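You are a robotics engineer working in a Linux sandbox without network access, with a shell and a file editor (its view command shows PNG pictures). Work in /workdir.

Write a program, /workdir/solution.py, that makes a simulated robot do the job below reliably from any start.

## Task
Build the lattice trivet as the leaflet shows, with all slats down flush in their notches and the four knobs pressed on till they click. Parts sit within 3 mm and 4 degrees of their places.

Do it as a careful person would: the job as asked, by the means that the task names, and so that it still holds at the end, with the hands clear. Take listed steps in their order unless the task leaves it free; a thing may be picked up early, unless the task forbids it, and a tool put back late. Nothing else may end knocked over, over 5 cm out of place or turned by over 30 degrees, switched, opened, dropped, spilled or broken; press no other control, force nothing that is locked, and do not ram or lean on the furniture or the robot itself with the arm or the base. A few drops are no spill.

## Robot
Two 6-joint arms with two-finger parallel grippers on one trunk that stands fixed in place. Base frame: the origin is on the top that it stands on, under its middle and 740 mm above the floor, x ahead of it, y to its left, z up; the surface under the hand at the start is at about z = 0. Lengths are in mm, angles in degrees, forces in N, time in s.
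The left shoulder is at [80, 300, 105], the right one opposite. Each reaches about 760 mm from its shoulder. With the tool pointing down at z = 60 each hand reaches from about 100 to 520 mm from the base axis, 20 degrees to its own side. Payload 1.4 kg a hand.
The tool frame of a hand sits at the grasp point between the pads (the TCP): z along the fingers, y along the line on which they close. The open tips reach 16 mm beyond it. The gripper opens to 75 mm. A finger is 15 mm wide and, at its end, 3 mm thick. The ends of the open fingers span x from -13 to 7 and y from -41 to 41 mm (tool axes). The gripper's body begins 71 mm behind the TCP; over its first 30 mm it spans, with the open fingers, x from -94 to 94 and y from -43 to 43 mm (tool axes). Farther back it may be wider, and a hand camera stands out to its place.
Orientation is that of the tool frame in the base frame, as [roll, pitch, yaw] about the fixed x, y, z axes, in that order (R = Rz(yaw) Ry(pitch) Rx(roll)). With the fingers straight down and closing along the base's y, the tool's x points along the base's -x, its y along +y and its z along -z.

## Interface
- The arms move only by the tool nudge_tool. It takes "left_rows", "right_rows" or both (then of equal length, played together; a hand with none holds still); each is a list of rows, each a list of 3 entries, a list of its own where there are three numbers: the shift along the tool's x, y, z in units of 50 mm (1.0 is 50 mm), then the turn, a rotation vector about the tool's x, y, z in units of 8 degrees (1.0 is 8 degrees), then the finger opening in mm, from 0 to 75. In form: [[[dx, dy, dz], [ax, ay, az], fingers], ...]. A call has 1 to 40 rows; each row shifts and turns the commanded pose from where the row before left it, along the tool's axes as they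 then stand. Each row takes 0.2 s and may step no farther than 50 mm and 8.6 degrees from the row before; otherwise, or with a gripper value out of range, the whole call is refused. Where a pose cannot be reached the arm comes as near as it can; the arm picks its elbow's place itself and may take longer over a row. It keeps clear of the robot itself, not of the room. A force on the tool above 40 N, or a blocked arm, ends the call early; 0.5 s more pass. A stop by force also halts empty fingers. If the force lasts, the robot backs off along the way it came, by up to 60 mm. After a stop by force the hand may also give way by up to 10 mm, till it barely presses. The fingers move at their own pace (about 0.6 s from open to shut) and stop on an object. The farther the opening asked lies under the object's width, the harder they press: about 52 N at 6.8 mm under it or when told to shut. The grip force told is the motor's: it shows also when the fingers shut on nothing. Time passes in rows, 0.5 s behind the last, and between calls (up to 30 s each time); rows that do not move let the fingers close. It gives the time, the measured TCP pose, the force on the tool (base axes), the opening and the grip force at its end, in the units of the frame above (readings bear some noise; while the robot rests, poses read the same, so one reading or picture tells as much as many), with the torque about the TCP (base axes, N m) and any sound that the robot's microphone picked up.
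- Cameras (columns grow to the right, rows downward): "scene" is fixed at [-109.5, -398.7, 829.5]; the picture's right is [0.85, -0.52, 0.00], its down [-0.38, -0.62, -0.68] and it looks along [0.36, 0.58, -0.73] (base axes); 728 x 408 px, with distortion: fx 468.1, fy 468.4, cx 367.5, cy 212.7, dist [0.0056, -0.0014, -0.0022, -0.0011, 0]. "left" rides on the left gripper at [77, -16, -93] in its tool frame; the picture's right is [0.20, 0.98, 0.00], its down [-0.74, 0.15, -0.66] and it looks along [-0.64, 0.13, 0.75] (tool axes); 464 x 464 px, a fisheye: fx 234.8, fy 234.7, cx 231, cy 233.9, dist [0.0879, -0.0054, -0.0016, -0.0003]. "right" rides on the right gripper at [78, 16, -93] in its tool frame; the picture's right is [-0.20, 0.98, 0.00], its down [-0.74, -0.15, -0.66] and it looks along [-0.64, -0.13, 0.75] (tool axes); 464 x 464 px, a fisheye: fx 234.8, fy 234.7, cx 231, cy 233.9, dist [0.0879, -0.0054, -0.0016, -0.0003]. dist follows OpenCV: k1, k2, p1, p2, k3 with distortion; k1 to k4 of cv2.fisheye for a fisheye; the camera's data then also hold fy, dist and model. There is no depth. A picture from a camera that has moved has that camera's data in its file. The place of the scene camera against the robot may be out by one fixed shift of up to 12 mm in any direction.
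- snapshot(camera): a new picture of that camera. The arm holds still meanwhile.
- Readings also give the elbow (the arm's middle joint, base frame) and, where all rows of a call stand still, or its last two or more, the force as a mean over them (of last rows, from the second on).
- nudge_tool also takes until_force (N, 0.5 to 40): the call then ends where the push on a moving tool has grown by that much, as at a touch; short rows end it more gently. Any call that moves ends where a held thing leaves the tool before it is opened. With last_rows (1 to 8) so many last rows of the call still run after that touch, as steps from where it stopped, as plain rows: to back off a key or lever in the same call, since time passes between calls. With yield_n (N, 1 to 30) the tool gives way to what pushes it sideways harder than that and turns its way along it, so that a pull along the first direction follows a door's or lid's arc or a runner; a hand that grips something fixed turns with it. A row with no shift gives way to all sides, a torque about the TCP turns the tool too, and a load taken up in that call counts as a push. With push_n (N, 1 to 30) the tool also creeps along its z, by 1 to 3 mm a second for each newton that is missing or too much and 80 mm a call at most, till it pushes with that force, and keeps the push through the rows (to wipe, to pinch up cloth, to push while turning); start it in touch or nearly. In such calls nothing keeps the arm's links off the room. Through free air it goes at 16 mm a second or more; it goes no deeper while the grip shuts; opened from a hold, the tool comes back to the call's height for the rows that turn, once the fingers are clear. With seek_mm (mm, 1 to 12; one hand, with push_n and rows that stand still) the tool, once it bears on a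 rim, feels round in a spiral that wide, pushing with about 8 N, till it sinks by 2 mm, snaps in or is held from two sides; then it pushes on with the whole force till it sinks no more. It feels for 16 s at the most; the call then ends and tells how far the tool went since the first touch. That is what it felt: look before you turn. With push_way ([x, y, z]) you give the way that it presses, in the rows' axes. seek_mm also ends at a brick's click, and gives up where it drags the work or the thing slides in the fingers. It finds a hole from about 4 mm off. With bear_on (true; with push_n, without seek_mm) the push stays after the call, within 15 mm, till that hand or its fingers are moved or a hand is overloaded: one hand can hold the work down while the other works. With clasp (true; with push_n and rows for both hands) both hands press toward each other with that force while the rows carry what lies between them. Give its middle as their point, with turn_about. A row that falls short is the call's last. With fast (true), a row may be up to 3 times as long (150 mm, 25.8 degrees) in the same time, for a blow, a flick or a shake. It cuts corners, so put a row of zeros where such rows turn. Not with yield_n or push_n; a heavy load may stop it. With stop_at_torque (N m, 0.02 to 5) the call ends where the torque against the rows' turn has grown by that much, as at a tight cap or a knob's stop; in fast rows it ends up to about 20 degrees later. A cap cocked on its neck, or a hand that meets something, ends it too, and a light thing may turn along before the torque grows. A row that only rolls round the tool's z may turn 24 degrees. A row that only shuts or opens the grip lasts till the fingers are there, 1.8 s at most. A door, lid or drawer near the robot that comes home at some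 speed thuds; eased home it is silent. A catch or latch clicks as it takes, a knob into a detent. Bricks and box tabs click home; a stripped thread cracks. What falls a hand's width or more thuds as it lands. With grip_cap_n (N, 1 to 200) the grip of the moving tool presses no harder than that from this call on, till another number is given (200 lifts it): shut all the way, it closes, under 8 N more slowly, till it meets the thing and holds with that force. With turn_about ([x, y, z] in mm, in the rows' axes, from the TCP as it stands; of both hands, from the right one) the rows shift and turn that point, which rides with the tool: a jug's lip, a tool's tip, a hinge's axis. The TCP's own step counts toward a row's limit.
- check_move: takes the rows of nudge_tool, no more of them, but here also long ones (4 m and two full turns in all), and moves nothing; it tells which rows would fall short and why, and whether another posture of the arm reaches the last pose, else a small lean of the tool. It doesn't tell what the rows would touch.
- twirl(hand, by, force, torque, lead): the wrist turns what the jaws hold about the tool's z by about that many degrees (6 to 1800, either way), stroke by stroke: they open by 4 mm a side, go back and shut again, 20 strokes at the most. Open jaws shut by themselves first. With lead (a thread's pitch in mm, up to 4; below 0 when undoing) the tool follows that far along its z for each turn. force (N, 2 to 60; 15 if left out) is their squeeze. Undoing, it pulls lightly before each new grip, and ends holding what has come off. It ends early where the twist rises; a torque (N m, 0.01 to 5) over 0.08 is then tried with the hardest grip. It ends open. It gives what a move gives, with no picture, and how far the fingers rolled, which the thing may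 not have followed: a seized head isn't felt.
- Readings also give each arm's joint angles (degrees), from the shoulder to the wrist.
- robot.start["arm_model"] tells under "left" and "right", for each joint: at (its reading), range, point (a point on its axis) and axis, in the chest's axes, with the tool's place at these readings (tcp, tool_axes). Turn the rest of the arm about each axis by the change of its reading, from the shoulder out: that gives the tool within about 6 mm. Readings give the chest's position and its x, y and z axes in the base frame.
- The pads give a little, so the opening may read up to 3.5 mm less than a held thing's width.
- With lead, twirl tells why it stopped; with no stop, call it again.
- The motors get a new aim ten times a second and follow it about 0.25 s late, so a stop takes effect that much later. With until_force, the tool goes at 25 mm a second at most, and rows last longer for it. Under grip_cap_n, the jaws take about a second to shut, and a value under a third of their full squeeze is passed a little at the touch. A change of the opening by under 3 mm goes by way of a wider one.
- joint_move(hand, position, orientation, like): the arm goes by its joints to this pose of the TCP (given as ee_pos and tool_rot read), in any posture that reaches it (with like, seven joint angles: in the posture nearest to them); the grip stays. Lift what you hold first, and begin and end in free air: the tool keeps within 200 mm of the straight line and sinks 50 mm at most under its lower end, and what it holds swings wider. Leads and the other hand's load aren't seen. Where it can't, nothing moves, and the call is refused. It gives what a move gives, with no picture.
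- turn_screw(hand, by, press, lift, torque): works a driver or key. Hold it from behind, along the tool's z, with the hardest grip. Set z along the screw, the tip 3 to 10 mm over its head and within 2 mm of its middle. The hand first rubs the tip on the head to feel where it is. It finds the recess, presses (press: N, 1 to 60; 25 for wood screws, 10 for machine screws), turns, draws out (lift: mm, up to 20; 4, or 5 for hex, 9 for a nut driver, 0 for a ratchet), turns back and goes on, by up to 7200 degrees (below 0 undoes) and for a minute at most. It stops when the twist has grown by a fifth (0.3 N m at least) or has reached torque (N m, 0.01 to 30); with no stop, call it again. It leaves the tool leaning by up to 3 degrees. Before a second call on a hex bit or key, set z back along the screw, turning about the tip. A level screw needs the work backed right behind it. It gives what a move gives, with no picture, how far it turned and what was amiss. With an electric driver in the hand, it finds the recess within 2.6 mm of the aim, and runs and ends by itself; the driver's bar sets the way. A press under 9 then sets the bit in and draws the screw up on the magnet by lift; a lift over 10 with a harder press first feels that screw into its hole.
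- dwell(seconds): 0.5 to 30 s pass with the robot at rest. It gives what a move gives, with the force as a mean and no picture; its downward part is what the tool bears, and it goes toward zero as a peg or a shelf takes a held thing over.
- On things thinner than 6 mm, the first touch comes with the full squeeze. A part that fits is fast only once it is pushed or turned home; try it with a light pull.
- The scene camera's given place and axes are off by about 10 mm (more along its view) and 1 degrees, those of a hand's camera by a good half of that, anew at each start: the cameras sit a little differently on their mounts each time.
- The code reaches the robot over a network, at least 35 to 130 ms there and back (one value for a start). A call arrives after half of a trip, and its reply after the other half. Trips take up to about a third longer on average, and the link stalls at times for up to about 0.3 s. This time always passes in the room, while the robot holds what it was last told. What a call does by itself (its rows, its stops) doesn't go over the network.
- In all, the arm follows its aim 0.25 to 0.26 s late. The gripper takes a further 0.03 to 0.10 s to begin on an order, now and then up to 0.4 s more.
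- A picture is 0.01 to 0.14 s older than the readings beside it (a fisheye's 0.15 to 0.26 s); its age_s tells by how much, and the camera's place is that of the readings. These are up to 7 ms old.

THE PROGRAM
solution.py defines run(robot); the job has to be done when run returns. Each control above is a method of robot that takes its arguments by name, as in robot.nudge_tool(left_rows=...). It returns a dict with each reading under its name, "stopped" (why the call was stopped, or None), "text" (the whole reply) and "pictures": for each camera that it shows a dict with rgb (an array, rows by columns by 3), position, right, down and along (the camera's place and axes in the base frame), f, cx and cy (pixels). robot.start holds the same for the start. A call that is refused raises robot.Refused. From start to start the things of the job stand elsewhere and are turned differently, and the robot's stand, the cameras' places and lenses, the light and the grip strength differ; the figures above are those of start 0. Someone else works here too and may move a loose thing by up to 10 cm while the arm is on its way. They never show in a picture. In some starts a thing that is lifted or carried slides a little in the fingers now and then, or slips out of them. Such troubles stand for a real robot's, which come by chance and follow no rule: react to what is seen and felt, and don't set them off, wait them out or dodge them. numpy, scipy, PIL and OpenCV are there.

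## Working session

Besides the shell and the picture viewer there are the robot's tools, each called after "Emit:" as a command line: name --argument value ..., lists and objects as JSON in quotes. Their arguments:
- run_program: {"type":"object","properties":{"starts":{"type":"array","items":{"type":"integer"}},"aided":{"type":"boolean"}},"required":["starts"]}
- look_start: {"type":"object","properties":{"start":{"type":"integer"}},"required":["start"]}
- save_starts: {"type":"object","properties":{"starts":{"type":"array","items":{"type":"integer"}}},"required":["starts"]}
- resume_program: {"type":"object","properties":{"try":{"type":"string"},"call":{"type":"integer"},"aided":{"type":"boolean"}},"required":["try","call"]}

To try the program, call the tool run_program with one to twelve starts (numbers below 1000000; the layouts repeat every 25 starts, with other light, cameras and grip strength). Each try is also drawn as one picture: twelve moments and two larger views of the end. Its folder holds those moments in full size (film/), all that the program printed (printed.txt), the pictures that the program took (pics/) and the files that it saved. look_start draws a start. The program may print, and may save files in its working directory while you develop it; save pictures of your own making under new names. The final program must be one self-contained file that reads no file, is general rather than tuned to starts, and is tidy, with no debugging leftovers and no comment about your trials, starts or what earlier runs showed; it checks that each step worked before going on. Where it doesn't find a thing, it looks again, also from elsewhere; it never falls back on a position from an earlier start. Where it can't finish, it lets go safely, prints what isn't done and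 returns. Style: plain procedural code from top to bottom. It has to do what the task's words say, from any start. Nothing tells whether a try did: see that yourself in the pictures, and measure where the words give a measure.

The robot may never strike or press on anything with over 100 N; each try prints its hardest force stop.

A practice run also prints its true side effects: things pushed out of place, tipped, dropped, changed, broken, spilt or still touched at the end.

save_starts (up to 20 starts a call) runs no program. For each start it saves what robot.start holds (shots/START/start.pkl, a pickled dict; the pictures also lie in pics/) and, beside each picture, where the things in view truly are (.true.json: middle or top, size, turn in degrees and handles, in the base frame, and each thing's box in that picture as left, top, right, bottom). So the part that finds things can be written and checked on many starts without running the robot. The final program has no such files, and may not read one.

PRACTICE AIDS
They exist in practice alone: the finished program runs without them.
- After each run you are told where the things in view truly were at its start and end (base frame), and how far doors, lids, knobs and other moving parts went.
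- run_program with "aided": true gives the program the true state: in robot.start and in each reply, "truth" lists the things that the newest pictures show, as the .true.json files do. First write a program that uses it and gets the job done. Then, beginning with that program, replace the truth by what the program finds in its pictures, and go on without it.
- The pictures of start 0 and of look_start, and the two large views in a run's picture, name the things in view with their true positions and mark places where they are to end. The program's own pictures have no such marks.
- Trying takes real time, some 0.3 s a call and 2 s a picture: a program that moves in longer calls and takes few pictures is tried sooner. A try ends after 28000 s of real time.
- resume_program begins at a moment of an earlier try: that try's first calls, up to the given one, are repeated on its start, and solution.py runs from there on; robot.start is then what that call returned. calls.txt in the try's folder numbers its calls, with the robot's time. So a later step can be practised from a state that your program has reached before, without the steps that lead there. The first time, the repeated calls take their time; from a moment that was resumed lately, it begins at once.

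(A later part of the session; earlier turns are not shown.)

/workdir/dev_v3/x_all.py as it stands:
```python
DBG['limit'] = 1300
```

```bash
cd /workdir; cat dev/p6_plan.py dev/p8_run.py
```

```text
# ---------------------------------------------------------------- keeping clear

def hand_points(arm, opening):
    """Points on the fingers, the gripper's body and the camera, in the tool's axes."""
    fingers = [np.column_stack([x, side * y, FINGER_Z]) for side in (-1, 1)
               for x in (0 * FINGER_Z + FINGER_FRONT, FINGER_BACK)
               for y in (0 * FINGER_Z + opening / 2, FINGER_THICKNESS + opening / 2)]
    camera = grid(*[[-14, 14]] * 3) @ arm['given camera'][:3, :3].T + CAMERA_PLACE[arm['name']]
    body = grid([-94, -60, -25, 7], [-43, 0, 43], [-71, -101])
    return np.vstack([*fingers, camera, body, [[50, 0, -125], [25, 0, -150]]])


def spheres(arm, q, opening, load=None):
    """Middles and radii of spheres that cover the hand, its load, the wrist and the forearm."""
    points = hand_points(arm, opening)
    if load:
        half = LENGTH[load['kind']] / 2
        points = np.vstack([points, apply(load['pose'], grid(np.linspace(-half, half, 11), [-6, 6], [0, SLAT_HEIGHT]))])
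    moves = links(arm, q)
    motor = arm['point'][4] + np.array([[-35], [-5], [25]]) * arm['axis'][4]
    middles = [apply(moves[..., 5, :, :] @ arm['tool'], points), apply(moves[..., 3, :, :], motor),
               apply(moves[..., 2, :, :], np.linspace(arm['point'][2], arm['point'][3], 6))]
    return np.concatenate(middles, -2), np.r_[[0] * len(points), [35] * 3, [40] * 6]


def other_arm(cell, arm):
    return cell['right' if arm is cell['left'] else 'left']


def tall_boxes(cell, arm):
    """What stands around, each as a pose, a box's low and high corner and the distance to keep from it.

    While one arm works, the other one is folded.
    """
    other = other_arm(cell, arm)
    upright = [(np.eye(4), 20, 62), (np.eye(4), 900, 36), (pose(other['point'][0] * [1, 1, 0]), 400, 75)]
    return ([(cell['leaflet'] @ SHEET, *LEAFLET_BOX, 8), (tool_pose(other, FOLDED), [-94, -61, -260], [94, 61, TIP], 20)]
            + [(foot, [0, 0, 0], [0, 0, height], radius) for foot, height, radius in upright])


def low_boxes(cell, parts, margin, frame=True):
    """The same for the table and what lies on it."""
    boxes = [(np.eye(4), [-2000, -2000, -100], [2000, 2000, 0], margin)]
    boxes += [(pose(cell[name]['point'][0] * [1, 1, 0]), *BASE_PLATE, margin) for name in ('left', 'right')]
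    if frame:
        boxes += [(cell['frame'], [-FRAME_LENGTH / 2, -FRAME_WIDTH / 2, 0],
                   [FRAME_LENGTH / 2, FRAME_WIDTH / 2, trivet_height(cell)], margin)]
    for part in parts:
        half = LENGTH[part['kind']] / 2
        if part['kind'] == 'knob':
            boxes += [(part['pose'], [0, 0, half], [0, 0, half], half + margin)]
        else:
            boxes += [(part['pose'], [-half, -SLAT_WIDTH / 2, 0], [half, SLAT_WIDTH / 2, SLAT_HEIGHT], margin)]
    return boxes


def trivet_height(cell):
    return RAIL_HEIGHT + (KNOB_HEIGHT if any(kind == 'knob' for kind, _ in cell['built']) else PIN_HEIGHT)


def clearance(arm, q, opening, boxes, load=None):
    """For the arm's own shoulder and for each box, how much farther off the arm keeps than it has to."""
    middles, radii = spheres(arm, q, opening, load)
    middles = np.swapaxes(middles, -1, -2).copy()
    shoulder = pose(arm['point'][0] * [1, 1, 0], q[..., :1] * arm['axis'][0])
    rooms = []
    for T, low, high, margin in [(shoulder, [-30, -20, 0], [50, 20, 150], 4), *boxes]:
        into = inv(T @ pose(np.add(high, low) / 2))
        beyond = abs(into[..., :3, :3] @ middles + into[..., :3, 3:]) - np.subtract(high, low)[:, None] / 2
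        away = np.sqrt(np.square(beyond.clip(0)).sum(-2)) + beyond.max(-2).clip(None, 0)
        rooms.append((away - radii).min(-1) - margin)
    return np.stack(rooms, -1)


def in_reach(arm, path):
    """Whether the robot itself agrees to a path."""
    picked = np.unique(np.linspace(0, len(path) - 1, 40).round().astype(int))
    rows = rows_for(arm, tool_pose(arm, motor_angles(arm, path[picked])))
    return 'short' not in arm['robot'].check_move(**{arm['name'] + '_rows': rows})['text']


def travel(cell, arm, T, then=None):
    """Takes the tool to pose T, if need be by way of poses nearer to the arm's base. then must be in reach from there."""
    arm['sent to'], tall = [T], tall_boxes(cell, arm)
    boxes = tall + low_boxes(cell, cell['parts'], 8, cell['frame'] is not None)
    stops, opening = [arm['goal'], solve(arm, T)[0]], max(arm['width'], arm['opening'])
    wanted = np.r_[20, [12] * len(tall), [0] * (len(boxes) - len(tall))]
    least = np.minimum(wanted, clearance(arm, np.array(stops), opening, boxes, arm['load']).min(0) - 2)
    for end in tool_pose(arm, np.array(stops)):
        azimuth = bearing(arm, end[:3, 3])
        roll = wrap(yaw_of(end) + 180 - azimuth)
        vias = grid([azimuth, azimuth - 20, azimuth + 20], [215, 285], [end[2, 3], 125], [roll, roll / 2])
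        near, spare = solve(arm, polar_pose(arm, *vias.T))
        stops += list(near[(spare > 2) & (clearance(arm, near, opening, boxes, arm['load']) >= least).all(-1)])

    @cache
    def leg(a, b):
        path = swing(arm, stops[a], stops[b])
        return path if (clearance(arm, path, opening, boxes, arm['load']) >= least).all() else None

    lengths = 25 + abs(np.array(stops)[:, None] - stops).max(-1)
    ways = [(0, *between, 1) for count in range(3) for between in permutations(range(2, len(stops)), count)]
    ways.sort(key=lambda way: lengths[way[:-1], way[1:]].sum())
    free = (way for way in ways if all(leg(*step) is not None for step in sorted(pairwise(way), key=min)))
    for way in islice(free, 8):
        path = np.vstack([leg(a, b) for a, b in pairwise(way)])
        if in_reach(arm, path if then is None else np.vstack([path, straight(arm, [T, then])])):
            return follow(arm, path)
    raise Trouble('there is no free way')


# ---------------------------------------------------------------- choosing grips

GRIP_HEIGHT = {'long': 12.5, 'pale': 18, 'red': 18, 'knob': 9.3}
GAPE = {'long': 28, 'pale': 28, 'red': 28, 'knob': 38}
RELAY_COST = 25
CARRY_HEIGHT = 68


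def raised(T, height):
    return pose([0, 0, height]) @ T


def drawn_in(arm, T):
    """Tool pose T or, if that lies at the end of the arm's reach, one a little nearer to its base."""
    inwards = (arm['point'][0] - T[..., :3, 3]) * [1, 1, 0]
    far = norm(inwards, axis=-1)
    return pose(inwards * (2 * (5 - solve(arm, T)[1]).clip(0, 12) * (far > 350) / far)[..., None]) @ T


def over(arm, T, grip):
    """The tool pose that carries a part over pose T, high enough to clear the frame even if it sags in the fingers."""
    return drawn_in(arm, raised(T @ grip, CARRY_HEIGHT - T[..., 2, 3].mean()))


def grips_for(kind, final):
    """Tool poses in a part's axes, and what each costs. Only the final ones let the part be put into the frame."""
    leans, tilts, height = np.arange(-15, 16, 5), [0], GRIP_HEIGHT[kind]
    offsets = {'long': {-19: 0, 19: 6}, 'knob': {0: 0}}.get(kind, {-35: 0, 1: 15})
    if not final and kind == 'knob':
        leans = np.arange(-51, 21, 3)
    elif not final:
        leans, tilts, height = np.arange(-52, 21, 8), np.arange(-24, 25, 8), 12
        offsets = {x: abs(x) / 10 for x in ([-100, -57, -19, 19, 57, 100] if kind == 'long' else [-80, -40, 0, 40, 80])}
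    x, lean, tilt = grid(list(offsets), leans, tilts).T
    nil, steep = 0 * x, np.clip(-lean / 45, 0, 1)
    upright, flat = ([1.5, 0, 12], [2.5, 0, 11]) if kind == 'knob' else ([-2.5, 0, 9], [1, 0, 11.5])
    pad = upright + steep[:, None] * np.subtract(flat, upright)
    grips = (pose(np.column_stack([x, nil, nil + height]), np.column_stack([tilt, nil, nil])) @ DOWN
             @ pose(turn=np.column_stack([nil, lean, nil])) @ inv(pose(pad)))
    return grips, np.array([offsets[offset] for offset in x]) + abs(lean) / 2 + tilt ** 2 / 12


def between_pads(kind, T):
    """The pose that the pads leave to a part which lay at T in the tool's axes before they closed."""
    pad = apply(inv(T), [[0, 0, 9]])[0, 0]
    middle = pose(KNOB_MIDDLE if kind == 'knob' else [pad, 0, SLAT_HEIGHT / 2])
    T = T @ middle
    turn = np.degrees(np.cross(T[:3, 1], [0, 1, 0])) * (kind != 'knob')
    return pose(T[:3, 3] * [1, 0, 1], turn) @ pose(turn=gap(T)[3:]) @ inv(middle)


def holds(cell, arm, kind, T, grips, low):
    """The ways to hold a part at pose T: for each grip the cost of the best one, and the part's pose that goes with it.

    A slat is the same after half a turn, and a knob after any.
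    """
    turned = T @ pose(turn=grid([0], [0], np.arange(0, 360, 6 if kind == 'knob' else 180)))
    tools = turned[:, None] @ grips
    (q, _, above), spare = solve(arm, np.array([tools, raised(tools, 26), over(arm, turned[:, None], grips)]))
    costs, able = np.full(tools.shape[:2], np.inf), spare.min(0) > 2
    if able.any():
        q, above, spare = q[able], above[able], (spare + [[[0]], [[0]], [[4]]]).min(0)
        room = clearance(arm, np.array([q, above]), GAPE[kind], tall_boxes(cell, arm)).min(0)
        near = clearance(arm, q, GAPE[kind], low)[:, 1:].min(-1)
        cost = (12 - spare[able]).clip(0) + (35 - room[:, 0]).clip(0) + (20 - room[:, 1:].min(-1)).clip(0)
        cost += 2 * (2 - near).clip(0) + abs(q[:, 5]) / 40 + abs(above - arm['goal']).max(-1) / 60
        for unlucky in arm['unlucky']:
            cost += 15 * (norm(gap(tools[able], unlucky) * [1, 1, 0, 1, 1, 1], axis=-1) < 25)
        costs[able] = np.where((room.min(-1) < 0) | (near < -3), np.inf, cost)
    return costs.min(0), turned[costs.argmin(0)]


def best_grip(cell, arm, part, grips, costs):
    """The cheapest way to take a part, with costs added for the grips."""
    low = low_boxes(cell, [other for other in cell['parts'] if other is not part], 1, part['pose'][2, 3] < 4)
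    cost, poses = holds(cell, arm, part['kind'], part['pose'], grips, low)
    best = np.argmin(cost + costs)
    return {'arm': arm, 'part': part, 'pose': poses[best], 'grip': grips[best], 'cost': (cost + costs)[best]}


def final_grips(cell, kind, place):
    """The grips with which a part can go to its place, and what they cost there."""
    grips, costs = grips_for(kind, True)
    return grips, costs + holds(cell, cell['left'], kind, cell['frame'] @ place, grips, low_boxes(cell, [], 1, False))[0]


def free_spots(cell, kind, near):
    """Poses for a part on bare table within easy reach, the nearest to a pose first."""
    azimuth, radius, turn = grid(np.arange(-75, 106, 6), np.arange(200, 441, 40),
                                 [0] if kind == 'knob' else [0, -30, 30, -60, 60]).T
    spots = polar_pose(cell['left'], azimuth, radius, 0, turn) @ DOWN
    bare = (cell['map'][..., CHANNEL['table']] > .6) & ~footprint(cell['frame'], FRAME_LENGTH / 2, FRAME_WIDTH / 2)
    room = cv2.distanceTransform(bare.astype(np.uint8), cv2.DIST_L2, 3) * CELL
    spines = apply(spots, grid(np.linspace(-.5, .5, 11) * LENGTH[kind], [0], [0]))
    spots = spots[look_up(room, (spines - MAP[0, 0])[..., 1::-1] / CELL).min(1) > 24]
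    return spots[np.argsort(norm(spots[:, :2, 3] - near[:2, 3], axis=1))]


def plan_put_down(cell, arm, load, place):
    """A spot for a held part from which the left hand can take it again for its place; None if there is none."""
    kind, grip = load['kind'], inv(load['pose'])
    grips, costs = final_grips(cell, kind, place)
    least, best = np.inf, None
    for spot in free_spots(cell, kind, arm['pose']):
        (cost,), (T,) = holds(cell, arm, kind, spot, grip[None], low_boxes(cell, cell['parts'], 1))
        if cost < least:
            again = best_grip(cell, cell['left'], {'kind': kind, 'pose': spot}, grips, costs - min(costs.min(), 1e3))
            if cost + min(again['cost'], 100) < least:
                least, best = cost + min(again['cost'], 100), T
        if least < 20:
            break
    return best


def plan_fetch(cell, kind, place):
    """Which part to take, with which arm and grip. A part that lies badly has to be laid elsewhere first."""
    def doubt(part):
        return -5 if 'seen by' in part else 40 * max(.8 - part['match'], 0)

    def plans_for(arm, grips, costs, final):
        return [dict(best_grip(cell, arm, part, grips, costs + doubt(part)), final=final)
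                for part in cell['parts'] if part['kind'] == kind]

    grips, costs = final_grips(cell, kind, place)
    plans = plans_for(cell['left'], grips, costs - min(costs.min(), 1e3), True)
    if not any(plan['cost'] < RELAY_COST for plan in plans):
        grips, costs = grips_for(kind, False)
        plans += plans_for(cell['left'], grips, costs + RELAY_COST, False)
        plans += plans_for(cell['right'], grips, costs + RELAY_COST + 8, False)
    for plan in sorted(plans, key=lambda plan: plan['cost']):
        load = {'kind': kind, 'pose': between_pads(kind, inv(plan['grip']))}
        if plan['cost'] < np.inf and (plan['final'] or plan_put_down(cell, plan['arm'], load, place) is not None):
            return plan
    raise Lost('no %s part is in sight and within reach' % kind)
# ---------------------------------------------------------------- the job

JOBS = ([('long', level(0, y, 0, SEAT_HEIGHT)) for y in LONG_SLOTS]
        + [('pale', level(x, 0, 90, SEAT_HEIGHT)) for x in SHORT_SLOTS[::2]]
        + [('red', level(x, 0, 90, SEAT_HEIGHT)) for x in SHORT_SLOTS[1::2]]
        + [('knob', level(x, y, 0, RAIL_HEIGHT)) for x, y in PINS])
ATTEMPTS = 10


def set_up(robot):
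    """Finds the leaflet in the first pictures and draws both hands away from it."""
    cell = {'left': make_arm(robot, 'left'), 'right': make_arm(robot, 'right'), 'frame': None, 'parts': [], 'built': [],
            'duds': [], 'map': np.zeros(MAP.shape[:2] + (len(COLOURS),), np.float32), 'weight': np.zeros(MAP.shape[:2] + (1,))}
    cell['leaflet'] = find_leaflet([make_view(picture, cell.get(name)) for name, picture in robot.start['pictures'].items()])
    for arm in (cell['right'], cell['left']):
        tcp = arm['pose'][:3, 3]
        azimuth = bearing(arm, tcp)
        near = polar_pose(arm, azimuth, min(distance(arm, tcp), 260), max(tcp[2], 150), wrap(yaw_of(arm['pose']) + 180 - azimuth))
        with suppress(Trouble):
            follow(arm, swing(arm, arm['goal'], solve(arm, near)[0]))
    return cell


def free_hands(cell, place):
    """Lifts the hands clear and lays down what they hold."""
    for arm in (cell['left'], cell['right']):
        if arm['load'] and not holding(arm, arm['load']['kind']):
            arm['load'] = None
        if arm['load']:
            rise(cell, arm)
            put_down(cell, arm, place)
        elif arm['opening'] == 0 or arm['pose'][2, 3] < 120:
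            let_go(cell, arm)
            look(cell, arm)


def build(cell, kind, place):
    """Brings one part to its place and checks it there. Tells whether that worked."""
    arm, left_there, trouble = cell['left'], False, None
    for _ in range(ATTEMPTS):
        try:
            if trouble:
                left_there &= not (arm['load'] and holding(arm, kind))
                free_hands(cell, place)
            if isinstance(trouble, Lost) or not arm['known']:
                survey(cell, arm)
                if not left_there and kind not in [part['kind'] for part in cell['parts']]:
                    survey(cell, cell['right'])
            trouble = None
            if not left_there:
                if not arm['load']:
                    fetch(cell, kind, place)
                turned = carry_over(cell, place)
                left_there = kind != 'knob'
                (fit_knob if kind == 'knob' else fit_slat)(cell, turned)
                left_there = True
                let_go(cell, arm)
            if kind == 'knob' or inspect(cell, kind, place):
                cell['built'].append((kind, place))
                arm['unlucky'] = []
                return True
            left_there = False
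        except (Trouble, arm['robot'].Refused) as error:
            trouble = error
            print('%s part: %s' % (kind, trouble))
            for hand in (arm, cell['right']):
                hand['unlucky'], hand['sent to'] = hand['unlucky'] + hand['sent to'], []
    return False


def run(robot):
    cell = set_up(robot)
    for kind, place in JOBS:
        if not build(cell, kind, place):
            break
    with suppress(Trouble):
        free_hands(cell, place)
    with suppress(Trouble):
        fold(cell, cell['left'])
    left = [kind for kind, _ in JOBS[len(cell['built']):]]
    print('Not done: ' + ', '.join('%d %s' % (left.count(kind), kind) for kind in COUNT if kind in left) if left else 'The trivet is built.')
```

```bash
cd /workdir; cat dev/p7_steps.py
```

```text
# ---------------------------------------------------------------- looking round

def snapshot(arm):
    reply = arm['robot'].snapshot(camera=arm['name'])
    listen(arm, reply)
    return make_view(reply['pictures'][arm['name']], arm)


def without_load(view):
    """The view with the held part blanked out."""
    load, mask = view['arm']['load'], view['open'].copy()
    if load:
        half = LENGTH[load['kind']] / 2 + 2
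        side = max(SLAT_WIDTH / 2, (half - 2) * (load['kind'] == 'knob')) + 1
        corners = grid(np.linspace(-half, half, 26), [-side, side], [-1, SLAT_HEIGHT + 2])
        pixels = project(view, apply(inv(view['arm']['camera']) @ load['pose'], corners)).round().astype(np.int32)
        for first in range(0, len(pixels) - 4, 4):
            cv2.fillConvexPoly(mask, cv2.convexHull(pixels[first:first + 8]), 0)
    return dict(view, open=mask, classes=view['classes'] * mask[..., None])


def look(cell, arm):
    """A new picture from a hand, which also brings the map and the list of parts up to date."""
    view = snapshot(arm)
    add_to_map(cell, without_load(view))
    list_parts(cell)
    return view


def fold(cell, arm):
    if abs(arm['goal'] - FOLDED).max() > 8:
        travel(cell, arm, tool_pose(arm, FOLDED))


def tour(cell, arm):
    """Pictures from all round an arm's base, each time from other places."""
    stops = {'left': [(100, 0), (70, 0), (50, -80), (40, 0), (10, 0), (-20, 0), (-30, 80), (-45, 0), (-70, 0)],
             'right': [(10, 0), (33, 0), (50, -20), (68, 0), (62, 45)]}[arm['name']]
    fold(cell, other_arm(cell, arm))
    turn, farther, lean = [(0, 0, 0), (-14, 75, 14), (7, -40, 0)][arm['tours'] % 3]
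    arm['tours'] += 1
    arm['opening'], views = 75, []
    for azimuth, roll in stops:
        T = polar_pose(arm, azimuth + turn, (260 if roll else 285) + farther, 150, roll, lean)
        q, spare = solve(arm, T)
        if spare > 0 and clearance(arm, q, 75, tall_boxes(cell, arm)).min() > 18:
            with suppress(Trouble):
                travel(cell, arm, T)
                views.append(snapshot(arm))
    return views


def survey(cell, arm):
    """Maps what is round an arm and learns how its joints err; the first time also where its camera sits."""
    views, leading = tour(cell, arm), arm is cell['left']
    if len(views) < 3:
        raise Lost('the %s hand cannot look round' % arm['name'])
    if not arm['known']:
        camera, share = camera_on_hand(arm, views)
        if share < .6:
            raise Lost('the %s camera does not show its fingers' % arm['name'])
        arm['camera'] = camera
        for view in views:
            develop(view)
    if leading:
        redraw_map(cell, views, .001)
        find_frame(cell)
    frame = calibrate(cell, arm, views, 20 if leading else 6)
    if leading:
        cell['frame'], cell['leaflet'] = frame, find_leaflet(views)
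    redraw_map(cell, views, .001 if leading else .03)
    arm['known'], cell['duds'] = True, []
    list_parts(cell)


def frame_near(cell, view):
    """The frame's pose as a view shows it, which is also noted; None if it is not near where it was."""
    changes = grid(*[np.arange(-9, 10, 1.5)] * 2, [-2, 2], [0], [0], np.arange(-3, 4))
    T, hits, share = locate(view, outline_of(trivet_shape(cell), spacing=3), inv(view['pose']) @ cell['frame'], changes,
                            [4, 4, 3, 1, 1, 2])
    if hits < 100 or share < .45:
        return None
    T = view['pose'] @ T
    cell['frame'] = level(*T[:2, 3], yaw_of(T))
    return T


def see_frame(cell, view):
    """The frame's pose as a view shows it, even if it has been moved."""
    view = without_load(view)
    T = frame_near(cell, view)
    if T is None:
        add_to_map(cell, view)
        find_frame(cell)
        T = frame_near(cell, view)
    if T is None:
        raise Lost('the frame is not where it was')
    return T


def see_load(view):
    """The held part's pose; also notes how it sits in the fingers, in which it may have slid.

    How high a knob sits does not show: that is found by touch.
    """
    arm = view['arm']
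    load = arm['load']
    if load['kind'] == 'knob':
        slides, spread = grid(np.arange(-12, 12.5, .5), [-.7, 0, .7], [0], [0], [0], [0]), [1.5, .4, .01, .001, .001, .001]
    else:
        shifts = np.arange(-10.5, 11, 1.5)
        slides, spread = grid(shifts, [0], shifts[:-3], [0], np.arange(-10, 11, 2), [0]), [2, .7, 2, .4, 1.5, .6]
    T = inv(arm['camera']) @ between_pads(load['kind'], load['pose'])
    T, hits, share = locate(view, part_outline(load['kind']), T, slides, spread)
    if hits < 8 or share < .3:
        raise Trouble('the part is not in the fingers as it should be')
    load['pose'] = arm['camera'] @ T
    return view['pose'] @ T


# ---------------------------------------------------------------- taking and putting down

def holding(arm, kind):
    return -4.5 < arm['width'] - (2 * KNOB_AXES[0] if kind == 'knob' else SLAT_WIDTH) < 1.5


def rise(cell, arm):
    """Straight up, till the fingertips or the load are at the carrying height."""
    T = tool_pose(arm, arm['goal'])
    height = CARRY_HEIGHT - (T @ (arm['load']['pose'] if arm['load'] else pose([0, 0, TIP + 4])))[2, 3]
    if height > 5:
        move(arm, [raised(T, min(22, height / 2)), drawn_in(arm, raised(T, height))], 10, slack=30)


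def feel_table(arm, T, grip):
    """A knob's pose at the true height of the table, which the open fingertips touch on either side of it."""
    def tips(tool):
        return apply(tool, [[FINGER_FRONT, 0, TIP], [FINGER_BACK[0], 0, TIP]])[:, 2].min()

    move(arm, [raised(T, 20) @ grip], 10)
    move(arm, [raised(T @ grip, -8 - tips(T @ grip))], 4, False)
    return raised(T, tips(arm['pose']) - .2 - T[2, 3])


def take(cell, plan):
    """Closes in on the loose part under the hand and lifts it."""
    arm, kind, grip = plan['arm'], plan['part']['kind'], plan['grip']
    upright = grip[2, 2] < -.9
    T = feel_table(arm, plan['pose'], grip) if kind == 'knob' and upright else raised(plan['pose'], plan['part']['height'])
    move(arm, [raised(T, 26) @ grip])
    T = measure(snapshot(arm), kind, T, 3)
    if T is None or norm(gap(T, plan['pose'])[:2]) > 20:
        raise Trouble('the %s part has gone' % kind)
    pick_up(cell, plan, T)


def pick_up(cell, plan, T):
    arm, kind, grip = plan['arm'], plan['part']['kind'], plan['grip']
    move(arm, [raised(T, 22) @ grip, T @ grip], 6)
    for _ in range(2):
        if kind == 'knob' and norm(gap(arm['pose'], T @ grip)[:3] * [.6, .6, 1]) > 1.5:
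            run_up(arm, T @ grip)
    before = arm['pose']
    set_fingers(arm, 0)
    if not holding(arm, kind):
        raise Trouble('the fingers closed to %.1f mm' % arm['width'])
    arm['load'] = {'kind': kind, 'pose': between_pads(kind, inv(before) @ T)}
    cell['parts'] = [part for part in cell['parts'] if part is not plan['part']]
    paint(cell, kind, T, False)
    rise(cell, arm)


def let_go(cell, arm):
    arm['load'] = None
    if arm['opening'] == 0:
        set_fingers(arm, np.clip(arm['width'] + 17, GAPE['long'], 75))
    rise(cell, arm)


def put_down(cell, arm, place):
    """Lays the held part on the table, where the left hand can take it well for its place."""
    for _ in range(4):
        T = plan_put_down(cell, arm, arm['load'], place)
        if T is None:
            raise Trouble('there is no free spot on the table')
        grip = inv(arm['load']['pose'])
        if norm(gap(over(arm, T, grip), arm['pose'])[:3]) < 12:
            break
        travel(cell, arm, over(arm, T, grip), T @ grip)
        with suppress(Trouble):
            see_load(look(cell, arm))
    move(arm, [over(arm, T, grip), raised(T, 26) @ grip, raised(T, 10) @ grip], 10)
    move(arm, [raised(T, -4.5) @ grip], 3, False)
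    paint(cell, arm['load']['kind'], T, True)
    let_go(cell, arm)
    list_parts(cell)


def look_closely(cell, arm, part):
    """Measures a listed part from above and lists it at its true pose, or strikes it off if it is not there."""
    view, kind = look(cell, arm), part['kind']
    if norm(gap(part['pose'], cell['frame'])[:2]) < FRAME_LENGTH:
        frame_near(cell, view)

    def same(other, T):
        return other['kind'] == kind and overlap(kind, other['pose'], T)

    for guess in [other for other in cell['parts'] if same(other, part['pose'])] + [part]:
        T = measure(view, kind, guess['pose'], 6)
        if T is not None:
            cell['parts'] = [other for other in cell['parts'] if not same(other, T)]
            cell['parts'] += [dict(part, **{'pose': level(*T[:2, 3], yaw_of(T)), 'height': T[2, 3], 'seen by': arm['name']})]
            return
        cell['duds'].append(guess['pose'])
    list_parts(cell)


def fetch(cell, kind, place):
    """Gets a part of this kind into the left hand, held so that it can go to its place."""
    for _ in range(14):
        plan = plan_fetch(cell, kind, place)
        arm = plan['arm']
        if not arm['known']:
            survey(cell, arm)
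            continue
        fold(cell, other_arm(cell, arm))
        above = over(arm, plan['pose'], plan['grip'])
        way = gap(above, arm['pose'])
        if plan['part'].get('seen by') != arm['name'] or norm(way[:3]) > 30 or norm(way[3:]) > 20:
            arm['opening'] = GAPE[kind]
            travel(cell, arm, above, plan['pose'] @ plan['grip'])
            look_closely(cell, arm, plan['part'])
            continue
        take(cell, plan)
        if plan['final']:
            return
        put_down(cell, arm, place)
    raise Trouble('no %s part could be taken' % kind)


# ---------------------------------------------------------------- fitting

ALONG_SLACK = {'long': 4, 'pale': 1.5, 'red': 1.5, 'knob': 1}


def see_both(cell, place):
    """The held part's place in the frame, and how far off that the part is, in the place's axes.

    A slat that is sunk into the frame shows badly, so it is taken to sit in the fingers as before.
    """
    arm = cell['left']
    view = snapshot(arm)
    target = see_frame(cell, view) @ place
    miss = gap(inv(target) @ view['pose'] @ inv(arm['camera']) @ arm['load']['pose'])
    if arm['load']['kind'] == 'knob' or miss[2] > 6:
        miss = gap(inv(target) @ see_load(view))
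    return target, miss


def at_ends(kind, miss):
    """How far a part is off its place at the worse of its ends: across and upwards."""
    lever = np.radians(LENGTH[kind] / 2) * (kind != 'knob')
    return abs(miss[1]) + lever * abs(miss[5]), miss[2] + lever * abs(miss[4])


def bring(arm, target, shifts, pace=3):
    """Moves the held part through these shifts from its place, where it may touch."""
    return move(arm, target @ pose(shifts) @ inv(arm['load']['pose']), pace, False)


def offset_from(arm, target):
    """How far the held part is off its place, by the arm's readings."""
    return (inv(target) @ arm['pose'] @ arm['load']['pose'])[:3, 3]


def carry_over(cell, place):
    """Carries the held part to over its place, and gives that place turned as suits the hand."""
    arm = cell['left']
    grip = inv(arm['load']['pose'])
    (cost,), (T,) = holds(cell, arm, arm['load']['kind'], cell['frame'] @ place, grip[None], low_boxes(cell, [], 1, False))
    if cost == np.inf:
        raise Trouble('the part cannot reach its place as it is held')
    travel(cell, arm, over(arm, T, grip), T @ grip)
    anchor(arm)
    return inv(cell['frame']) @ T


def line_up(cell, place, rim):
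    """Holds the part a little over the rim of its place till it is in line with it."""
    arm = cell['left']
    kind = arm['load']['kind']
    for tries in range(10):
        target, miss = see_both(cell, place)
        slack = .7 + .08 * tries
        if rim + 1.5 < miss[2] < rim + 9 and at_ends(kind, miss)[0] < slack and abs(miss[0]) < slack * ALONG_SLACK[kind]:
            return target
        if norm(miss[:2]) > 35:
            raise Trouble('the frame has been moved')
        run_up(arm, target @ pose([0, 0, rim + 5]) @ inv(arm['load']['pose']))
    raise Trouble('the %s part cannot be lined up' % kind)


def slide_into_line(cell, place, target, miss):
    """Slides a long slat along its notches till its ends are even with the frame, so that the short ones will fit."""
    aim = 0
    for tries in range(8):
        if abs(miss[0]) < .5 + .05 * tries:
            return
        aim -= .5 * miss[0] * (tries > 0)
        bring(cell['left'], target, [[aim - 7, 0, 4], [aim, 0, .5]], 2.2)
        target, miss = see_both(cell, place)


def feel_for_notches(arm, target):
    """Slides a short slat that rests on the long ones to and fro, ever farther, till it drops."""
    rest = offset_from(arm, target)[2]
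    for along in (-3, 3, -6, 6, -1):
        bring(arm, target, [[along, 0, rest - 10]], 1.5)
        if offset_from(arm, target)[2] < rest - 3.5:
            break
    bring(arm, target, [offset_from(arm, target) * [1, 0, 1] - [0, 0, 1]])


def fit_slat(cell, place):
    """Lowers the held slat into its notches, deep enough to be let go."""
    arm = cell['left']
    kind = arm['load']['kind']
    for _ in range(4):
        target = line_up(cell, place, SLAT_HEIGHT)
        bring(arm, target, [[0, 0, SLAT_HEIGHT - 8]])
        if offset_from(arm, target)[2] < SLAT_HEIGHT - 3.5:
            bring(arm, target, [[0, 0, -3]])
        target, miss = see_both(cell, place)
        if at_ends(kind, miss)[1] < SLAT_HEIGHT - 5:
            if kind == 'long':
                slide_into_line(cell, place, target, miss)
            elif miss[2] > 6:
                feel_for_notches(arm, target)
            return
        move(arm, [raised(arm['pose'], SLAT_HEIGHT + 9 - 2 * miss[2] + at_ends(kind, miss)[1])], 5, False)
    raise Trouble('the %s slat does not go into its notches' % kind)


def press_knob(cell, place, target):
    """Lowers the held knob and, if it meets its pin well, presses ever harder till it clicks.

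    A knob that rests on top of the pin tells how high it sits in the fingers.
    """
    arm = cell['left']
    bring(arm, target, [[0, 0, 0]], 2)
    target, miss = see_both(cell, place)
    if miss[2] < PIN_HEIGHT - 3 or (miss[2] < PIN_HEIGHT + 1.5 and norm(miss[:2]) < 2.3):
        for depth in (10, 20, 32):
            if not arm['clicked']:
                bring(arm, target, [[0, 0, -depth]])
            if offset_from(arm, target)[2] > PIN_HEIGHT - 3:
                break
    if not arm['clicked'] and miss[2] > PIN_HEIGHT - 2:
        arm['load']['pose'] = arm['load']['pose'] @ pose([0, 0, PIN_HEIGHT - miss[2]])


def fit_knob(cell, place):
    """Sets the held knob on its pin; it is fast once it has clicked."""
    arm = cell['left']
    for _ in range(3):
        target = line_up(cell, place, PIN_HEIGHT)
        arm['clicked'] = False
        with suppress(Trouble):
            press_knob(cell, place, target)
        with suppress(Trouble):
            bring(arm, target, [[0, 0, offset_from(arm, target)[2] - 1]])
        if arm['clicked']:
            return
        bring(arm, target, [[0, 0, PIN_HEIGHT + 8]])
    raise Trouble('the knob does not go onto its pin')


def see_placed(cell, view, kind, place):
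    """The pose of the slat that sits at a place and how far it is off that, or None if none sits there."""
    target = see_frame(cell, view) @ place
    outline = part_outline(kind, placed(trivet_shape(cell), inv(place).round()))
    changes = grid(np.arange(-4, 5), [0], np.arange(0, 15, 2), [0], np.arange(-4, 5), [0])
    T, _, share = locate(view, outline, inv(view['pose']) @ target, changes, [2, .3, 1, .3, .5, .15])
    if share < .4 or colour_share(view, kind, T)[0] < .2:
        return None
    return view['pose'] @ T, gap(inv(target) @ view['pose'] @ T)


def inspect(cell, kind, place):
    """Whether a slat sits right at its place, which shows best from aside. One that sits badly is taken out again."""
    arm = cell['left']
    grips, costs = final_grips(cell, kind, place)
    plan = best_grip(cell, arm, {'kind': kind, 'pose': cell['frame'] @ place}, grips, costs)
    sides = raised(plan['pose'], 45) @ plan['grip'] @ pose([[0, -45, 0], [0, 70, 0]])
    q, spare = solve(arm, sides)
    room = np.minimum(4 * spare, clearance(arm, q, GAPE[kind], tall_boxes(cell, arm)).min(-1))
    arm['opening'] = GAPE[kind]
    travel(cell, arm, sides[np.argmax(room.clip(None, 20))])
    seen = see_placed(cell, snapshot(arm), kind, place)
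    if seen is None:
        return False
    T, miss = seen
    if at_ends(kind, miss)[1] < 2.5 and (kind != 'long' or abs(miss[0]) < 1.1):
        return True
    plan = best_grip(cell, arm, {'kind': kind, 'pose': T}, grips, costs)
    travel(cell, arm, over(arm, plan['pose'], plan['grip']))
    pick_up(cell, plan, plan['pose'])
    return False
```

```bash
cd /workdir; cat dev/p1_geom.py dev/p2_arm.py dev/p4_move.py
```

```text
"""Builds the lattice trivet: four long slats, three pale and two red short slats, four corner knobs.

Lengths are in mm and angles in degrees. A pose is a 4 x 4 matrix; most helpers also take stacks of them.
A slat's own x runs along it, and the origin of every part lies under its middle.
"""
from contextlib import suppress
from functools import cache
from itertools import islice, pairwise, permutations

import cv2
import numpy as np
from numpy.linalg import inv, norm
from scipy.optimize import least_squares
from scipy.spatial import KDTree
from scipy.spatial.transform import Rotation

FRAME_LENGTH, FRAME_WIDTH, RAIL_WIDTH, RAIL_HEIGHT = 250, 200, 18, 28
SLAT_WIDTH, SLAT_HEIGHT, NOTCH_WIDTH, CHAMFER = 12, 20, 12.8, 1.2
SEAT_HEIGHT, PIN_HEIGHT, KNOB_HEIGHT = 8, 8, 22
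KNOB_AXES, KNOB_MIDDLE = np.array([10.7, 10.7, 13.1]), np.array([0., 0, 9])
LONG_SLOTS = np.array([-54., -18, 18, 54])
SHORT_SLOTS = np.array([-76., -38, 0, 38, 76])
PINS = np.array([[114., 91], [114, -91], [-114, -91], [-114, 91]])
END_RAIL, SIDE_RAIL = (FRAME_LENGTH - RAIL_WIDTH) / 2, (FRAME_WIDTH - RAIL_WIDTH) / 2
LENGTH = {'long': 250, 'pale': 200, 'red': 200, 'knob': 22}
COUNT = {'long': 4, 'pale': 3, 'red': 2, 'knob': 4}
LEAFLET_WIDTH, LEAFLET_HEIGHT, LEAFLET_LEAN = 420, 297, 27


class Trouble(Exception):
    """A step did not work out."""


class Lost(Trouble):
    """A thing is not where it was seen last."""


# ---------------------------------------------------------------- poses

def pose(shift=(0, 0, 0), turn=(0, 0, 0)):
    """The pose with this place and this rotation vector."""
    shift, turn = np.asarray(shift, float), np.asarray(turn, float)
    T = np.zeros(np.broadcast_shapes(shift.shape, turn.shape)[:-1] + (4, 4))
    matrices = Rotation.from_rotvec(np.radians(turn.reshape(-1, 3))).as_matrix()
    T[..., :3, :3] = matrices.reshape(turn.shape[:-1] + (3, 3))
    T[..., :3, 3] = shift
    T[..., 3, 3] = 1
    return T


def pose_of_axes(position, axes):
    return pose(position, np.degrees(Rotation.from_matrix(np.transpose(axes)).as_rotvec()))


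def level(x, y, yaw, z=0):
    return pose([x, y, z], [0, 0, yaw])


def yaw_of(T):
    return np.degrees(np.arctan2(T[..., 1, 0], T[..., 0, 0]))


def wrap(angle, period=360):
    return (angle + period / 2) % period - period / 2


def apply(T, points):
    return np.asarray(points, float) @ np.swapaxes(T[..., :3, :3], -1, -2) + T[..., None, :3, 3]


def gap(A, B=np.eye(4)):
    """The shift and the rotation vector that lead from pose B to pose A."""
    turn = A[..., :3, :3] @ np.swapaxes(B[..., :3, :3], -1, -2)
    vector = Rotation.from_matrix(turn.reshape(-1, 3, 3)).as_rotvec().reshape(turn.shape[:-1])
    return np.concatenate([A[..., :3, 3] - B[..., :3, 3], np.degrees(vector)], -1)


def grid(*axes):
    return np.stack(np.meshgrid(*axes, indexing='ij'), -1).reshape(-1, len(axes)).astype(float)


DOWN = pose(turn=[0, 180, 0])
HALF_TURN = pose(turn=[0, 0, 180])


# ---------------------------------------------------------------- arm model

JOINTS = [0, 1, 3, 4, 5, 6]
HOME = np.array([0., 0, 90, 0, 90, 0])
FOLDED = np.array([0., -30, 75, 80, 90, 0])
TIP = 16
FINGER_Z = np.array([16., 8, -4, -12, -25, -50])
FINGER_THICKNESS = np.array([2.5, 4.1, 6.1, 7.8, 13.2, 23.6])
FINGER_FRONT = 7
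FINGER_BACK = np.array([-3.9, -11.4, -21, -26, -35, -55])
CAMERA_PLACE = {'left': [77, -16, -93], 'right': [77, 16, -93]}
BASE_PLATE = np.array([[-38, -100, 0], [38, 100, 20]])


def make_arm(robot, name):
    """The arm's model, restated for the posture HOME, in which all its axes lie along those of the base."""
    start = robot.start
    model, chest = start['arm_model'][name], np.array(start['chest position'])
    given = {'home': np.array(model['at'])[JOINTS], 'point': np.array(model['point'])[JOINTS] + chest,
             'axis': np.array(model['axis'])[JOINTS], 'tool': pose_of_axes(model['tcp'] + chest, model['tool_axes'])}
    moves = links(given, HOME)
    points, tool = apply(moves, given['point'][:, None])[:, 0], tool_pose(given, HOME)
    points[:, 1] = tool[1, 3] = points[0, 1]
    points[5, 2] = points[3, 2]
    arm = {'robot': robot, 'name': name, 'home': HOME, 'range': np.array(model['range'])[JOINTS], 'point': points,
           'axis': np.round(moves[:, :3, :3] @ given['axis'][..., None])[..., 0], 'tool': pose(tool[:3, 3], [0, 90, 0]),
           'errors': np.zeros(9), 'lag': np.array([[.5, .7, .9, .7, .7, .7]] * 2),
           'known': False, 'tours': 0, 'opening': 75, 'load': None, 'clicked': False, 'sent to': [], 'unlucky': []}
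    take_reading(arm, start)
    arm['aim'] = arm['read']
    arm['goal'] = arm['q']
    arm['camera'] = arm['given camera'] = inv(arm['read']) @ given_camera(start['pictures'][name])
    return arm


def given_camera(picture):
    return pose_of_axes(picture['position'], [picture['right'], picture['down'], picture['along']])


def links(arm, q):
    """How each link has moved from the posture in which the model is given."""
    moves = pose(arm['point'], (q - arm['home'])[..., None] * arm['axis']) @ pose(-arm['point'])
    for i in range(1, 6):
        moves[..., i, :, :] = moves[..., i - 1, :, :] @ moves[..., i, :, :]
    return moves


def tool_pose(arm, q):
    return links(arm, q)[..., 5, :, :] @ arm['tool']


def jacobian(arm, q):
    """How the tool shifts and turns for a degree of each joint."""
    moves = links(arm, q)
    tcp = (moves[..., 5, :, :] @ arm['tool'])[..., None, :3, 3]
    axes = (moves[..., :3, :3] @ arm['axis'][..., None])[..., 0]
    points = apply(moves, arm['point'][:, None])[..., 0, :]
    return np.swapaxes(np.concatenate([np.radians(np.cross(axes, tcp - points)), axes], -1), -1, -2)


def bearing(arm, point):
    offset = point[..., :2] - arm['point'][0, :2]
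    return np.degrees(np.arctan2(offset[..., 1], offset[..., 0]))


def distance(arm, point):
    return norm(point[..., :2] - arm['point'][0, :2], axis=-1)


def solve(arm, T):
    """The joint angles for tool pose T, and by how many degrees they keep off their ends (below 0: out of reach).

    Points in the arm's upright plane are complex numbers: outwards and upwards.
    """
    foot, shoulder, elbow, bend = arm['point'][:4] @ [1, 0, 1j]
    upper, fore, hand = elbow - shoulder, bend - elbow, arm['point'][4, 0] - bend.real
    moved = T @ inv(arm['tool'])
    wrist = apply(moved, arm['point'][3:4] + [hand, 0, 0])[..., 0, :]
    azimuth = bearing(arm, wrist)
    M = (pose(turn=-azimuth[..., None] * [0, 0, 1]) @ moved)[..., :3, :3]
    pitch, yaw = np.arctan2(-M[..., 2, 0], M[..., 0, 0]), np.arcsin(M[..., 1, 0].clip(-1, 1))
    span = foot.real + distance(arm, wrist) + 1j * wrist[..., 2] - hand * np.exp(-1j * pitch) - shoulder
    fold = np.arccos(np.clip((abs(span) ** 2 - abs(upper) ** 2 - abs(fore) ** 2) / 2 / abs(upper * fore), -1, 1))
    fold = fold - np.angle(upper / fore)
    lift = np.angle((upper + fore * np.exp(-1j * fold)) / span)
    turns = [np.radians(azimuth), lift, fold, pitch - lift - fold, yaw, np.arctan2(-M[..., 1, 2], M[..., 1, 1])]
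    q = HOME + wrap(np.degrees(np.stack(turns, -1))) * arm['axis'].sum(1)
    spare = np.minimum(q - arm['range'][:, 0], arm['range'][:, 1] - q).min(-1)
    return q, np.minimum(spare, (abs(upper) + abs(fore) - abs(span)) / 2)


def joint_errors(arm, q, errors=None):
    """True minus read joint angles: a fixed offset each, and sag that grows with the lever."""
    errors = arm['errors'] if errors is None else errors
    lever = jacobian(arm, q)[..., 2, :] / 5
    return errors[:6] + np.r_[0, errors[6:], 0, 0] * lever


def take_reading(arm, reply):
    name = arm['name']
    turn = Rotation.from_euler('xyz', reply[name + '_tool_rot'], degrees=True)
    arm['read'] = pose(reply[name + '_ee_pos'], np.degrees(turn.as_rotvec()))
    arm['read q'] = solve(arm, arm['read'])[0]
    arm['q'] = arm['read q'] + joint_errors(arm, arm['read q'])
    arm['pose'] = tool_pose(arm, arm['q'])
    arm['width'] = reply[name + '_grip_width']
    listen(arm, reply)


def listen(arm, reply):
    arm['clicked'] |= any(sound in str(reply.get('heard')) for sound in ('snap', 'click'))


def motor_angles(arm, q):
    return q - joint_errors(arm, q - joint_errors(arm, q))


def polar_pose(arm, azimuth, radius, height, roll=0, lean=0):
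    """A tool pose given from the arm's own axis; a lean points the fingers outwards."""
    azimuth, radius, height, roll, lean = np.broadcast_arrays(azimuth, radius, height, roll, lean)
    nil = 0 * azimuth
    return (pose(arm['point'][0] * [1, 1, 0], np.stack([nil, nil, azimuth], -1))
            @ pose(np.stack([radius, nil, height], -1), np.stack([nil, -lean, nil], -1))
            @ pose(turn=np.stack([nil, nil, roll], -1)) @ DOWN)


# ---------------------------------------------------------------- moving

def rows_for(arm, aims):
    steps = gap(inv(np.concatenate([[arm['aim']], aims[:-1]])) @ aims).round(5)
    return [[list(step[:3] / 50), list(step[3:] / 8), float(arm['opening'])] for step in steps]


def send(arm, angles):
    """Plays a row for each set of motor angles, or several where one would be too long."""
    angles = np.array([solve(arm, arm['aim'])[0], *angles])
    steps = gap(tool_pose(arm, angles[1:]), tool_pose(arm, angles[:-1]))
    pieces = np.maximum(norm(steps[:, :3], axis=1) // 47, norm(steps[:, 3:], axis=1) // 8.2).astype(int) + 1
    aims = tool_pose(arm, np.vstack([np.linspace(a, b, count + 1)[1:] for (a, b), count in zip(pairwise(angles), pieces)]))
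    rows = rows_for(arm, aims)
    for first in range(0, len(rows), 40):
        reply = arm['robot'].nudge_tool(**{arm['name'] + '_rows': rows[first:first + 40]})
        arm['aim'] = aims[first:first + 40][-1]
        take_reading(arm, reply)
        if reply['stopped'] or 'out of reach' in reply['text']:
            arm['goal'] = arm['q']
            anchor(arm)
            raise Trouble('the move was cut short: %s' % (reply['stopped'] or 'out of reach'))
    return reply


def anchor(arm):
    """Rows are relative, so their errors add up: this ties the robot's aim to the arm's goal again."""
    angles = motor_angles(arm, arm['goal'])
    arm['aim'] = tool_pose(arm, angles)
    with suppress(arm['robot'].Refused):
        take_reading(arm, arm['robot'].joint_move(
            hand=arm['name'], position=list(arm['aim'][:3, 3]), like=list(np.insert(angles, 2, 0)),
            orientation=list(Rotation.from_matrix(arm['aim'][:3, :3]).as_euler('xyz', degrees=True))))


def follow(arm, path, free=True):
    """Runs through true joint angles, leading each joint by the lag that its friction causes.

    A move through free air also teaches how large that lag is.
    """
    path = np.array(path)
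    steps = np.diff(path, axis=0, prepend=[arm['goal']])
    way = np.clip(steps / .04, -1, 1)
    angles = motor_angles(arm, path)
    led = angles + way * np.where(way > 0, arm['lag'][0], arm['lag'][1])
    arm['goal'] = path[-1]
    reply = send(arm, [*led, led[-1], led[-1], led[-1], angles[-1]])
    if free:
        short = (angles[-1] - arm['read q']) * way[-1] * (abs(steps[-4:].sum(0)) > .6)
        lesson = np.interp(short, [-2, -.7, .7, 2], [-1.2, -.25, .25, 1.2])
        arm['lag'] = np.clip(arm['lag'] + lesson * [way[-1] > 0, way[-1] < 0], -2.5, 3.5)
    return reply


def swing(arm, a, b):
    """Joint angles for the rows of a move from a to b by the joints, if possible with the height changing evenly."""
    poses = tool_pose(arm, np.linspace(a, b, 12))
    steps = gap(poses[1:], poses[:-1])
    count = int(11 * max(norm(steps[:, :3], axis=1).max() / 40, norm(steps[:, 3:], axis=1).max() / 7)) + 5
    pace = np.minimum(1, np.minimum(np.arange(1, count + 1) / 3, np.arange(count, 0, -1) / 5))
    parts = np.cumsum(pace) / pace.sum()
    path = a + parts[:, None] * (b - a)
    between = tool_pose(arm, path)
    between[:, 2, 3] = np.interp(parts, [0, 1], poses[[0, -1], 2, 3])
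    even, spare = solve(arm, between)
    return even if spare.min() >= 0 and abs(even - path).max() < 20 else path


def straight(arm, poses, pace=8, slack=1):
    """Joint angles for the rows of straight moves through tool poses, which may lie out of reach by slack."""
    between = []
    for begin, end in pairwise(poses):
        way = gap(end, begin)
        parts = np.linspace(0, 1, int(max(norm(way[:3]) / pace, norm(way[3:]) / 3, 2)) + 2)[1:, None] * way
        between.append(pose(parts[:, :3] + begin[:3, 3], parts[:, 3:]) @ pose(turn=gap(begin)[3:]))
    path, spare = solve(arm, np.concatenate(between))
    if spare.min() < -slack:
        raise Trouble('a pose is out of reach')
    return path.clip(*arm['range'].T)


def move(arm, poses, pace=8, free=True, slack=1):
    return follow(arm, straight(arm, [tool_pose(arm, arm['goal']), *poses], pace, slack), free)


def run_up(arm, T):
    """Arrives at tool pose T from above with every joint sliding, which stick and slip spoil least."""
    path = straight(arm, [tool_pose(arm, arm['goal']), T], 12)
    q = path[-1]
    J = jacobian(arm, q)
    ways = grid([1], [1], *[[-1, 1]] * 4) * [1.1, 1.1 + 6 / abs(J[2, 1]), 1.1, 1.1, 1.1, 1.1]
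    moved = ways @ J.T
    way = ways[np.argmin(norm(moved[:, :2], axis=1) + 2 * norm(moved[:, 3:], axis=1) + moved[:, 2] / 2)]
    back = path - np.linspace(0, 1, len(path))[:, None].clip(.6) * way
    follow(arm, [*back, *np.linspace(q - way, q, 5)[1:]])


def set_fingers(arm, opening):
    arm['opening'] = opening
    send(arm, [motor_angles(arm, arm['goal'])] * 3)
```

```bash
cd /workdir; cat dev/dbg.py dev/x_all.py dev/lg.sh; W=190 dev/lg.sh 018_start28 640 850 | tail -n 90
```

```text
# ================================================================ practice only
import pickle, traceback, time, copy, builtins
np.set_printoptions(precision=2, suppress=True, linewidth=200)
LOG, DBG = [], {'clock': 0, 'n': 0, 'calls': 0, 'cell': None, 'pics': 0}
TXT = open('log.txt', 'w')


def print(*a):
    builtins.print('%4.0f c%d' % (DBG['clock'], DBG['calls']), *a, file=TXT, flush=True)


def note(tag, **kw):
    LOG.append((tag, copy.deepcopy(kw)))


def save_log():
    pickle.dump(LOG, open('log.pkl', 'wb'))


def slim(view):
    return {k: view[k] for k in ('pose', 'dist', 'model', 'f', 'fy', 'cx', 'cy', 'opening', 'id', 'read q') if k in view}


def state(cell):
    return {k: ({a: b for a, b in v.items() if a != 'robot'} if k in ('left', 'right') else v) for k, v in cell.items() if k not in ('map', 'weight')}


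class Spy:
    def __init__(self, robot):
        self.robot, self.start, self.Refused = robot, robot.start, robot.Refused

    def __getattr__(self, name):
        def call(**kw):
            DBG['calls'] += 1
            if DBG['clock'] > DBG.get('limit', 1500): raise RuntimeError('time is up')
            r = getattr(self.robot, name)(**kw)
            DBG['clock'] = r.get('clock', DBG['clock'])
            DBG['last'] = r
            if name == 'snapshot':
                p = r['pictures'][kw['camera']]
                p['id'] = DBG['pics'] = DBG['calls']
                cv2.imwrite('v%04d.png' % p['id'], p['rgb'][..., ::-1])
                if r.get('truth'): note('truth', id=p['id'], things=r['truth'])
            if name == 'check_move' and 'short' in r['text']: print('   check:', r['text'][-200:])
            keys = set(r) - DBG.setdefault('keys', set(self.start))
            if keys: print('   KEYS', {k: str(r[k])[:80] for k in keys}); DBG['keys'] |= keys
            if r.get('stopped'): print('   STOP', r['stopped'])
            extra = [l for l in r['text'].split('\n') if any(w in l.lower() for w in ('sound', 'click', 'thud', 'heard', 'short', 'left the', 'seek', 'sank', 'slip', 'microphone'))]
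            if extra and name != 'check_move': print('   TEXT', extra)
            return r
        return call


def traced(name, after):
    f = globals().get(name)
    if f is None: return

    def g(*a, **k):
        t = time.process_time()
        try:
            r = f(*a, **k)
        except Trouble as e:
            print(name, 'TROUBLE', e)
            raise
        DBG['cpu'] = time.process_time() - t
        after(r, *a, **k)
        return r
    globals()[name] = g


def place_text(T):
    return '(%.0f,%.0f,%.0f)' % (*T[:2, 3], yaw_of(T))


def grip_text(g):
    return 'x%d/l%d' % (round((g @ [-2.5, 0, 9, 1])[0]), round(gap(inv(DOWN) @ g)[4]))


def _follow(r, arm, path, free=True):
    print('   move', len(path), 'z%.0f' % tool_pose(arm, arm['goal'])[2, 3], 'miss', gap(arm['pose'], tool_pose(arm, arm['goal'])), 'F', r[arm['name'] + '_contact_force'], 'w', arm['width'])
    note('move', id=DBG['calls'], arm=arm['name'], path=np.array(path), q=arm['q'], lag=arm['lag'], free=free)


def _fit(r, view, outline, T, spread, reaches=None):
    if 'id' in view:
        pts = outline(inv(r[0])[:3, 3])[0]
        note('fit', view=slim(view), T0=T, T=r[0], hits=r[1], share=r[2], pts=pts.astype(np.float16))
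        print('      fit v%d n%d hits %d share %.2f' % (view['id'], len(pts), r[1], r[2]), gap(inv(T) @ r[0]))


def _state(r, cell, *a, **k):
    DBG['cell'] = cell
    note('state', id=DBG['calls'], cell=state(cell), map=(cell['map'] * 255).astype(np.uint8) if DBG.get('maps') else None)


def _list(r, cell):
    DBG['cell'] = cell
    print('   parts', ' '.join('%s%s%.2f' % (p['kind'][0], place_text(p['pose']), p['match']) for p in cell['parts']), 'cpu %.1f' % DBG['cpu'])
    im = (cell['map'] @ np.array([[60, 90, 60], [255, 255, 255], [0, 255, 255], [0, 128, 255], [255, 0, 0], [0, 0, 255]], np.float32)).astype(np.uint8)
    for p in cell['parts']:
        a, b = [tuple(int(v) for v in np.round((x[:2] - MAP[0, 0, :2]) / CELL)[::-1]) for x in apply(p['pose'], [[-LENGTH[p['kind']] / 2, 0, 0], [LENGTH[p['kind']] / 2, 0, 0]])]
        cv2.line(im, a, b, (255, 0, 255), 1)
    cv2.imwrite('m%04d.png' % DBG['calls'], im[::-1, ::-1])


traced('follow', _follow)
traced('fit_outline', _fit)
traced('list_parts', _list)
traced('survey', lambda r, cell, arm: (print('KNOWN', arm['name'], arm['errors'], 'cam', gap(arm['camera'], arm['given camera']), 'frame', place_text(cell['frame']), 'leaflet', place_text(cell['leaflet']), 'cpu %.1f' % DBG['cpu']), _state(r, cell)))
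traced('plan_fetch', lambda p, cell, kind, place: print('PLAN', kind, p['arm']['name'], place_text(p['pose']), grip_text(p['grip']), 'cost %.0f' % p['cost'], p['final'], 'cpu %.1f' % DBG['cpu']))
traced('take', lambda *a: None)
traced('feel_table', lambda r, arm, T, grip: print('  TABLE %.1f' % r[2, 3], 'at', place_text(r)))
traced('press_knob', lambda r, cell, place, target: print('  PRESSED', cell['left']['clicked']))
traced('pick_up', lambda r, cell, plan, T: (print('TAKEN', plan['part']['kind'], plan['arm']['width'], gap(plan['arm']['load']['pose'], inv(plan['grip']))), _state(r, cell)))
traced('colour_share', lambda r, view, kind, T: print('      colour', kind, '%.2f seen %.2f' % r))
traced('see_both', lambda r, cell, place, *a, **k: (print('  MISS', r[1], 'frame', place_text(cell['frame']), 'load', gap(inv(cell['left']['load']['pose']), DOWN)), _state(r, cell)))
traced('see_placed', lambda r, cell, view, kind, place: (print('PLACED', kind, r and r[1]), _state(r, cell)))
traced('offset_from', lambda r, arm, target: print('  HEIGHT', r))
traced('put_down', lambda r, cell, arm, place: print('PUT'))
traced('build', lambda r, cell, kind, place: (print('BUILT' if r else 'FAILED', kind), _state(r, cell), save_log()))
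traced('travel', lambda *a, **k: None)
_run = run


def run(robot):
    note('start', s=robot.start)
    try:
        (main if 'main' in globals() else _run)(Spy(robot))
    except Exception:
        print(traceback.format_exc())
    finally:
        print('END cpu %.0f' % time.process_time())
        save_log()
DBG['limit'] = 1700
#!/bin/bash
# lg.sh RUN from to [pattern to drop] : log lines
awk -v a=$2 -v b=$3 '{c=substr($2,2)+0; if (c>=a && c<=b) print}' runs/$1/log.txt | grep -v "${4:-   move\|fit v}" | cut -c1-${W:-200}
```

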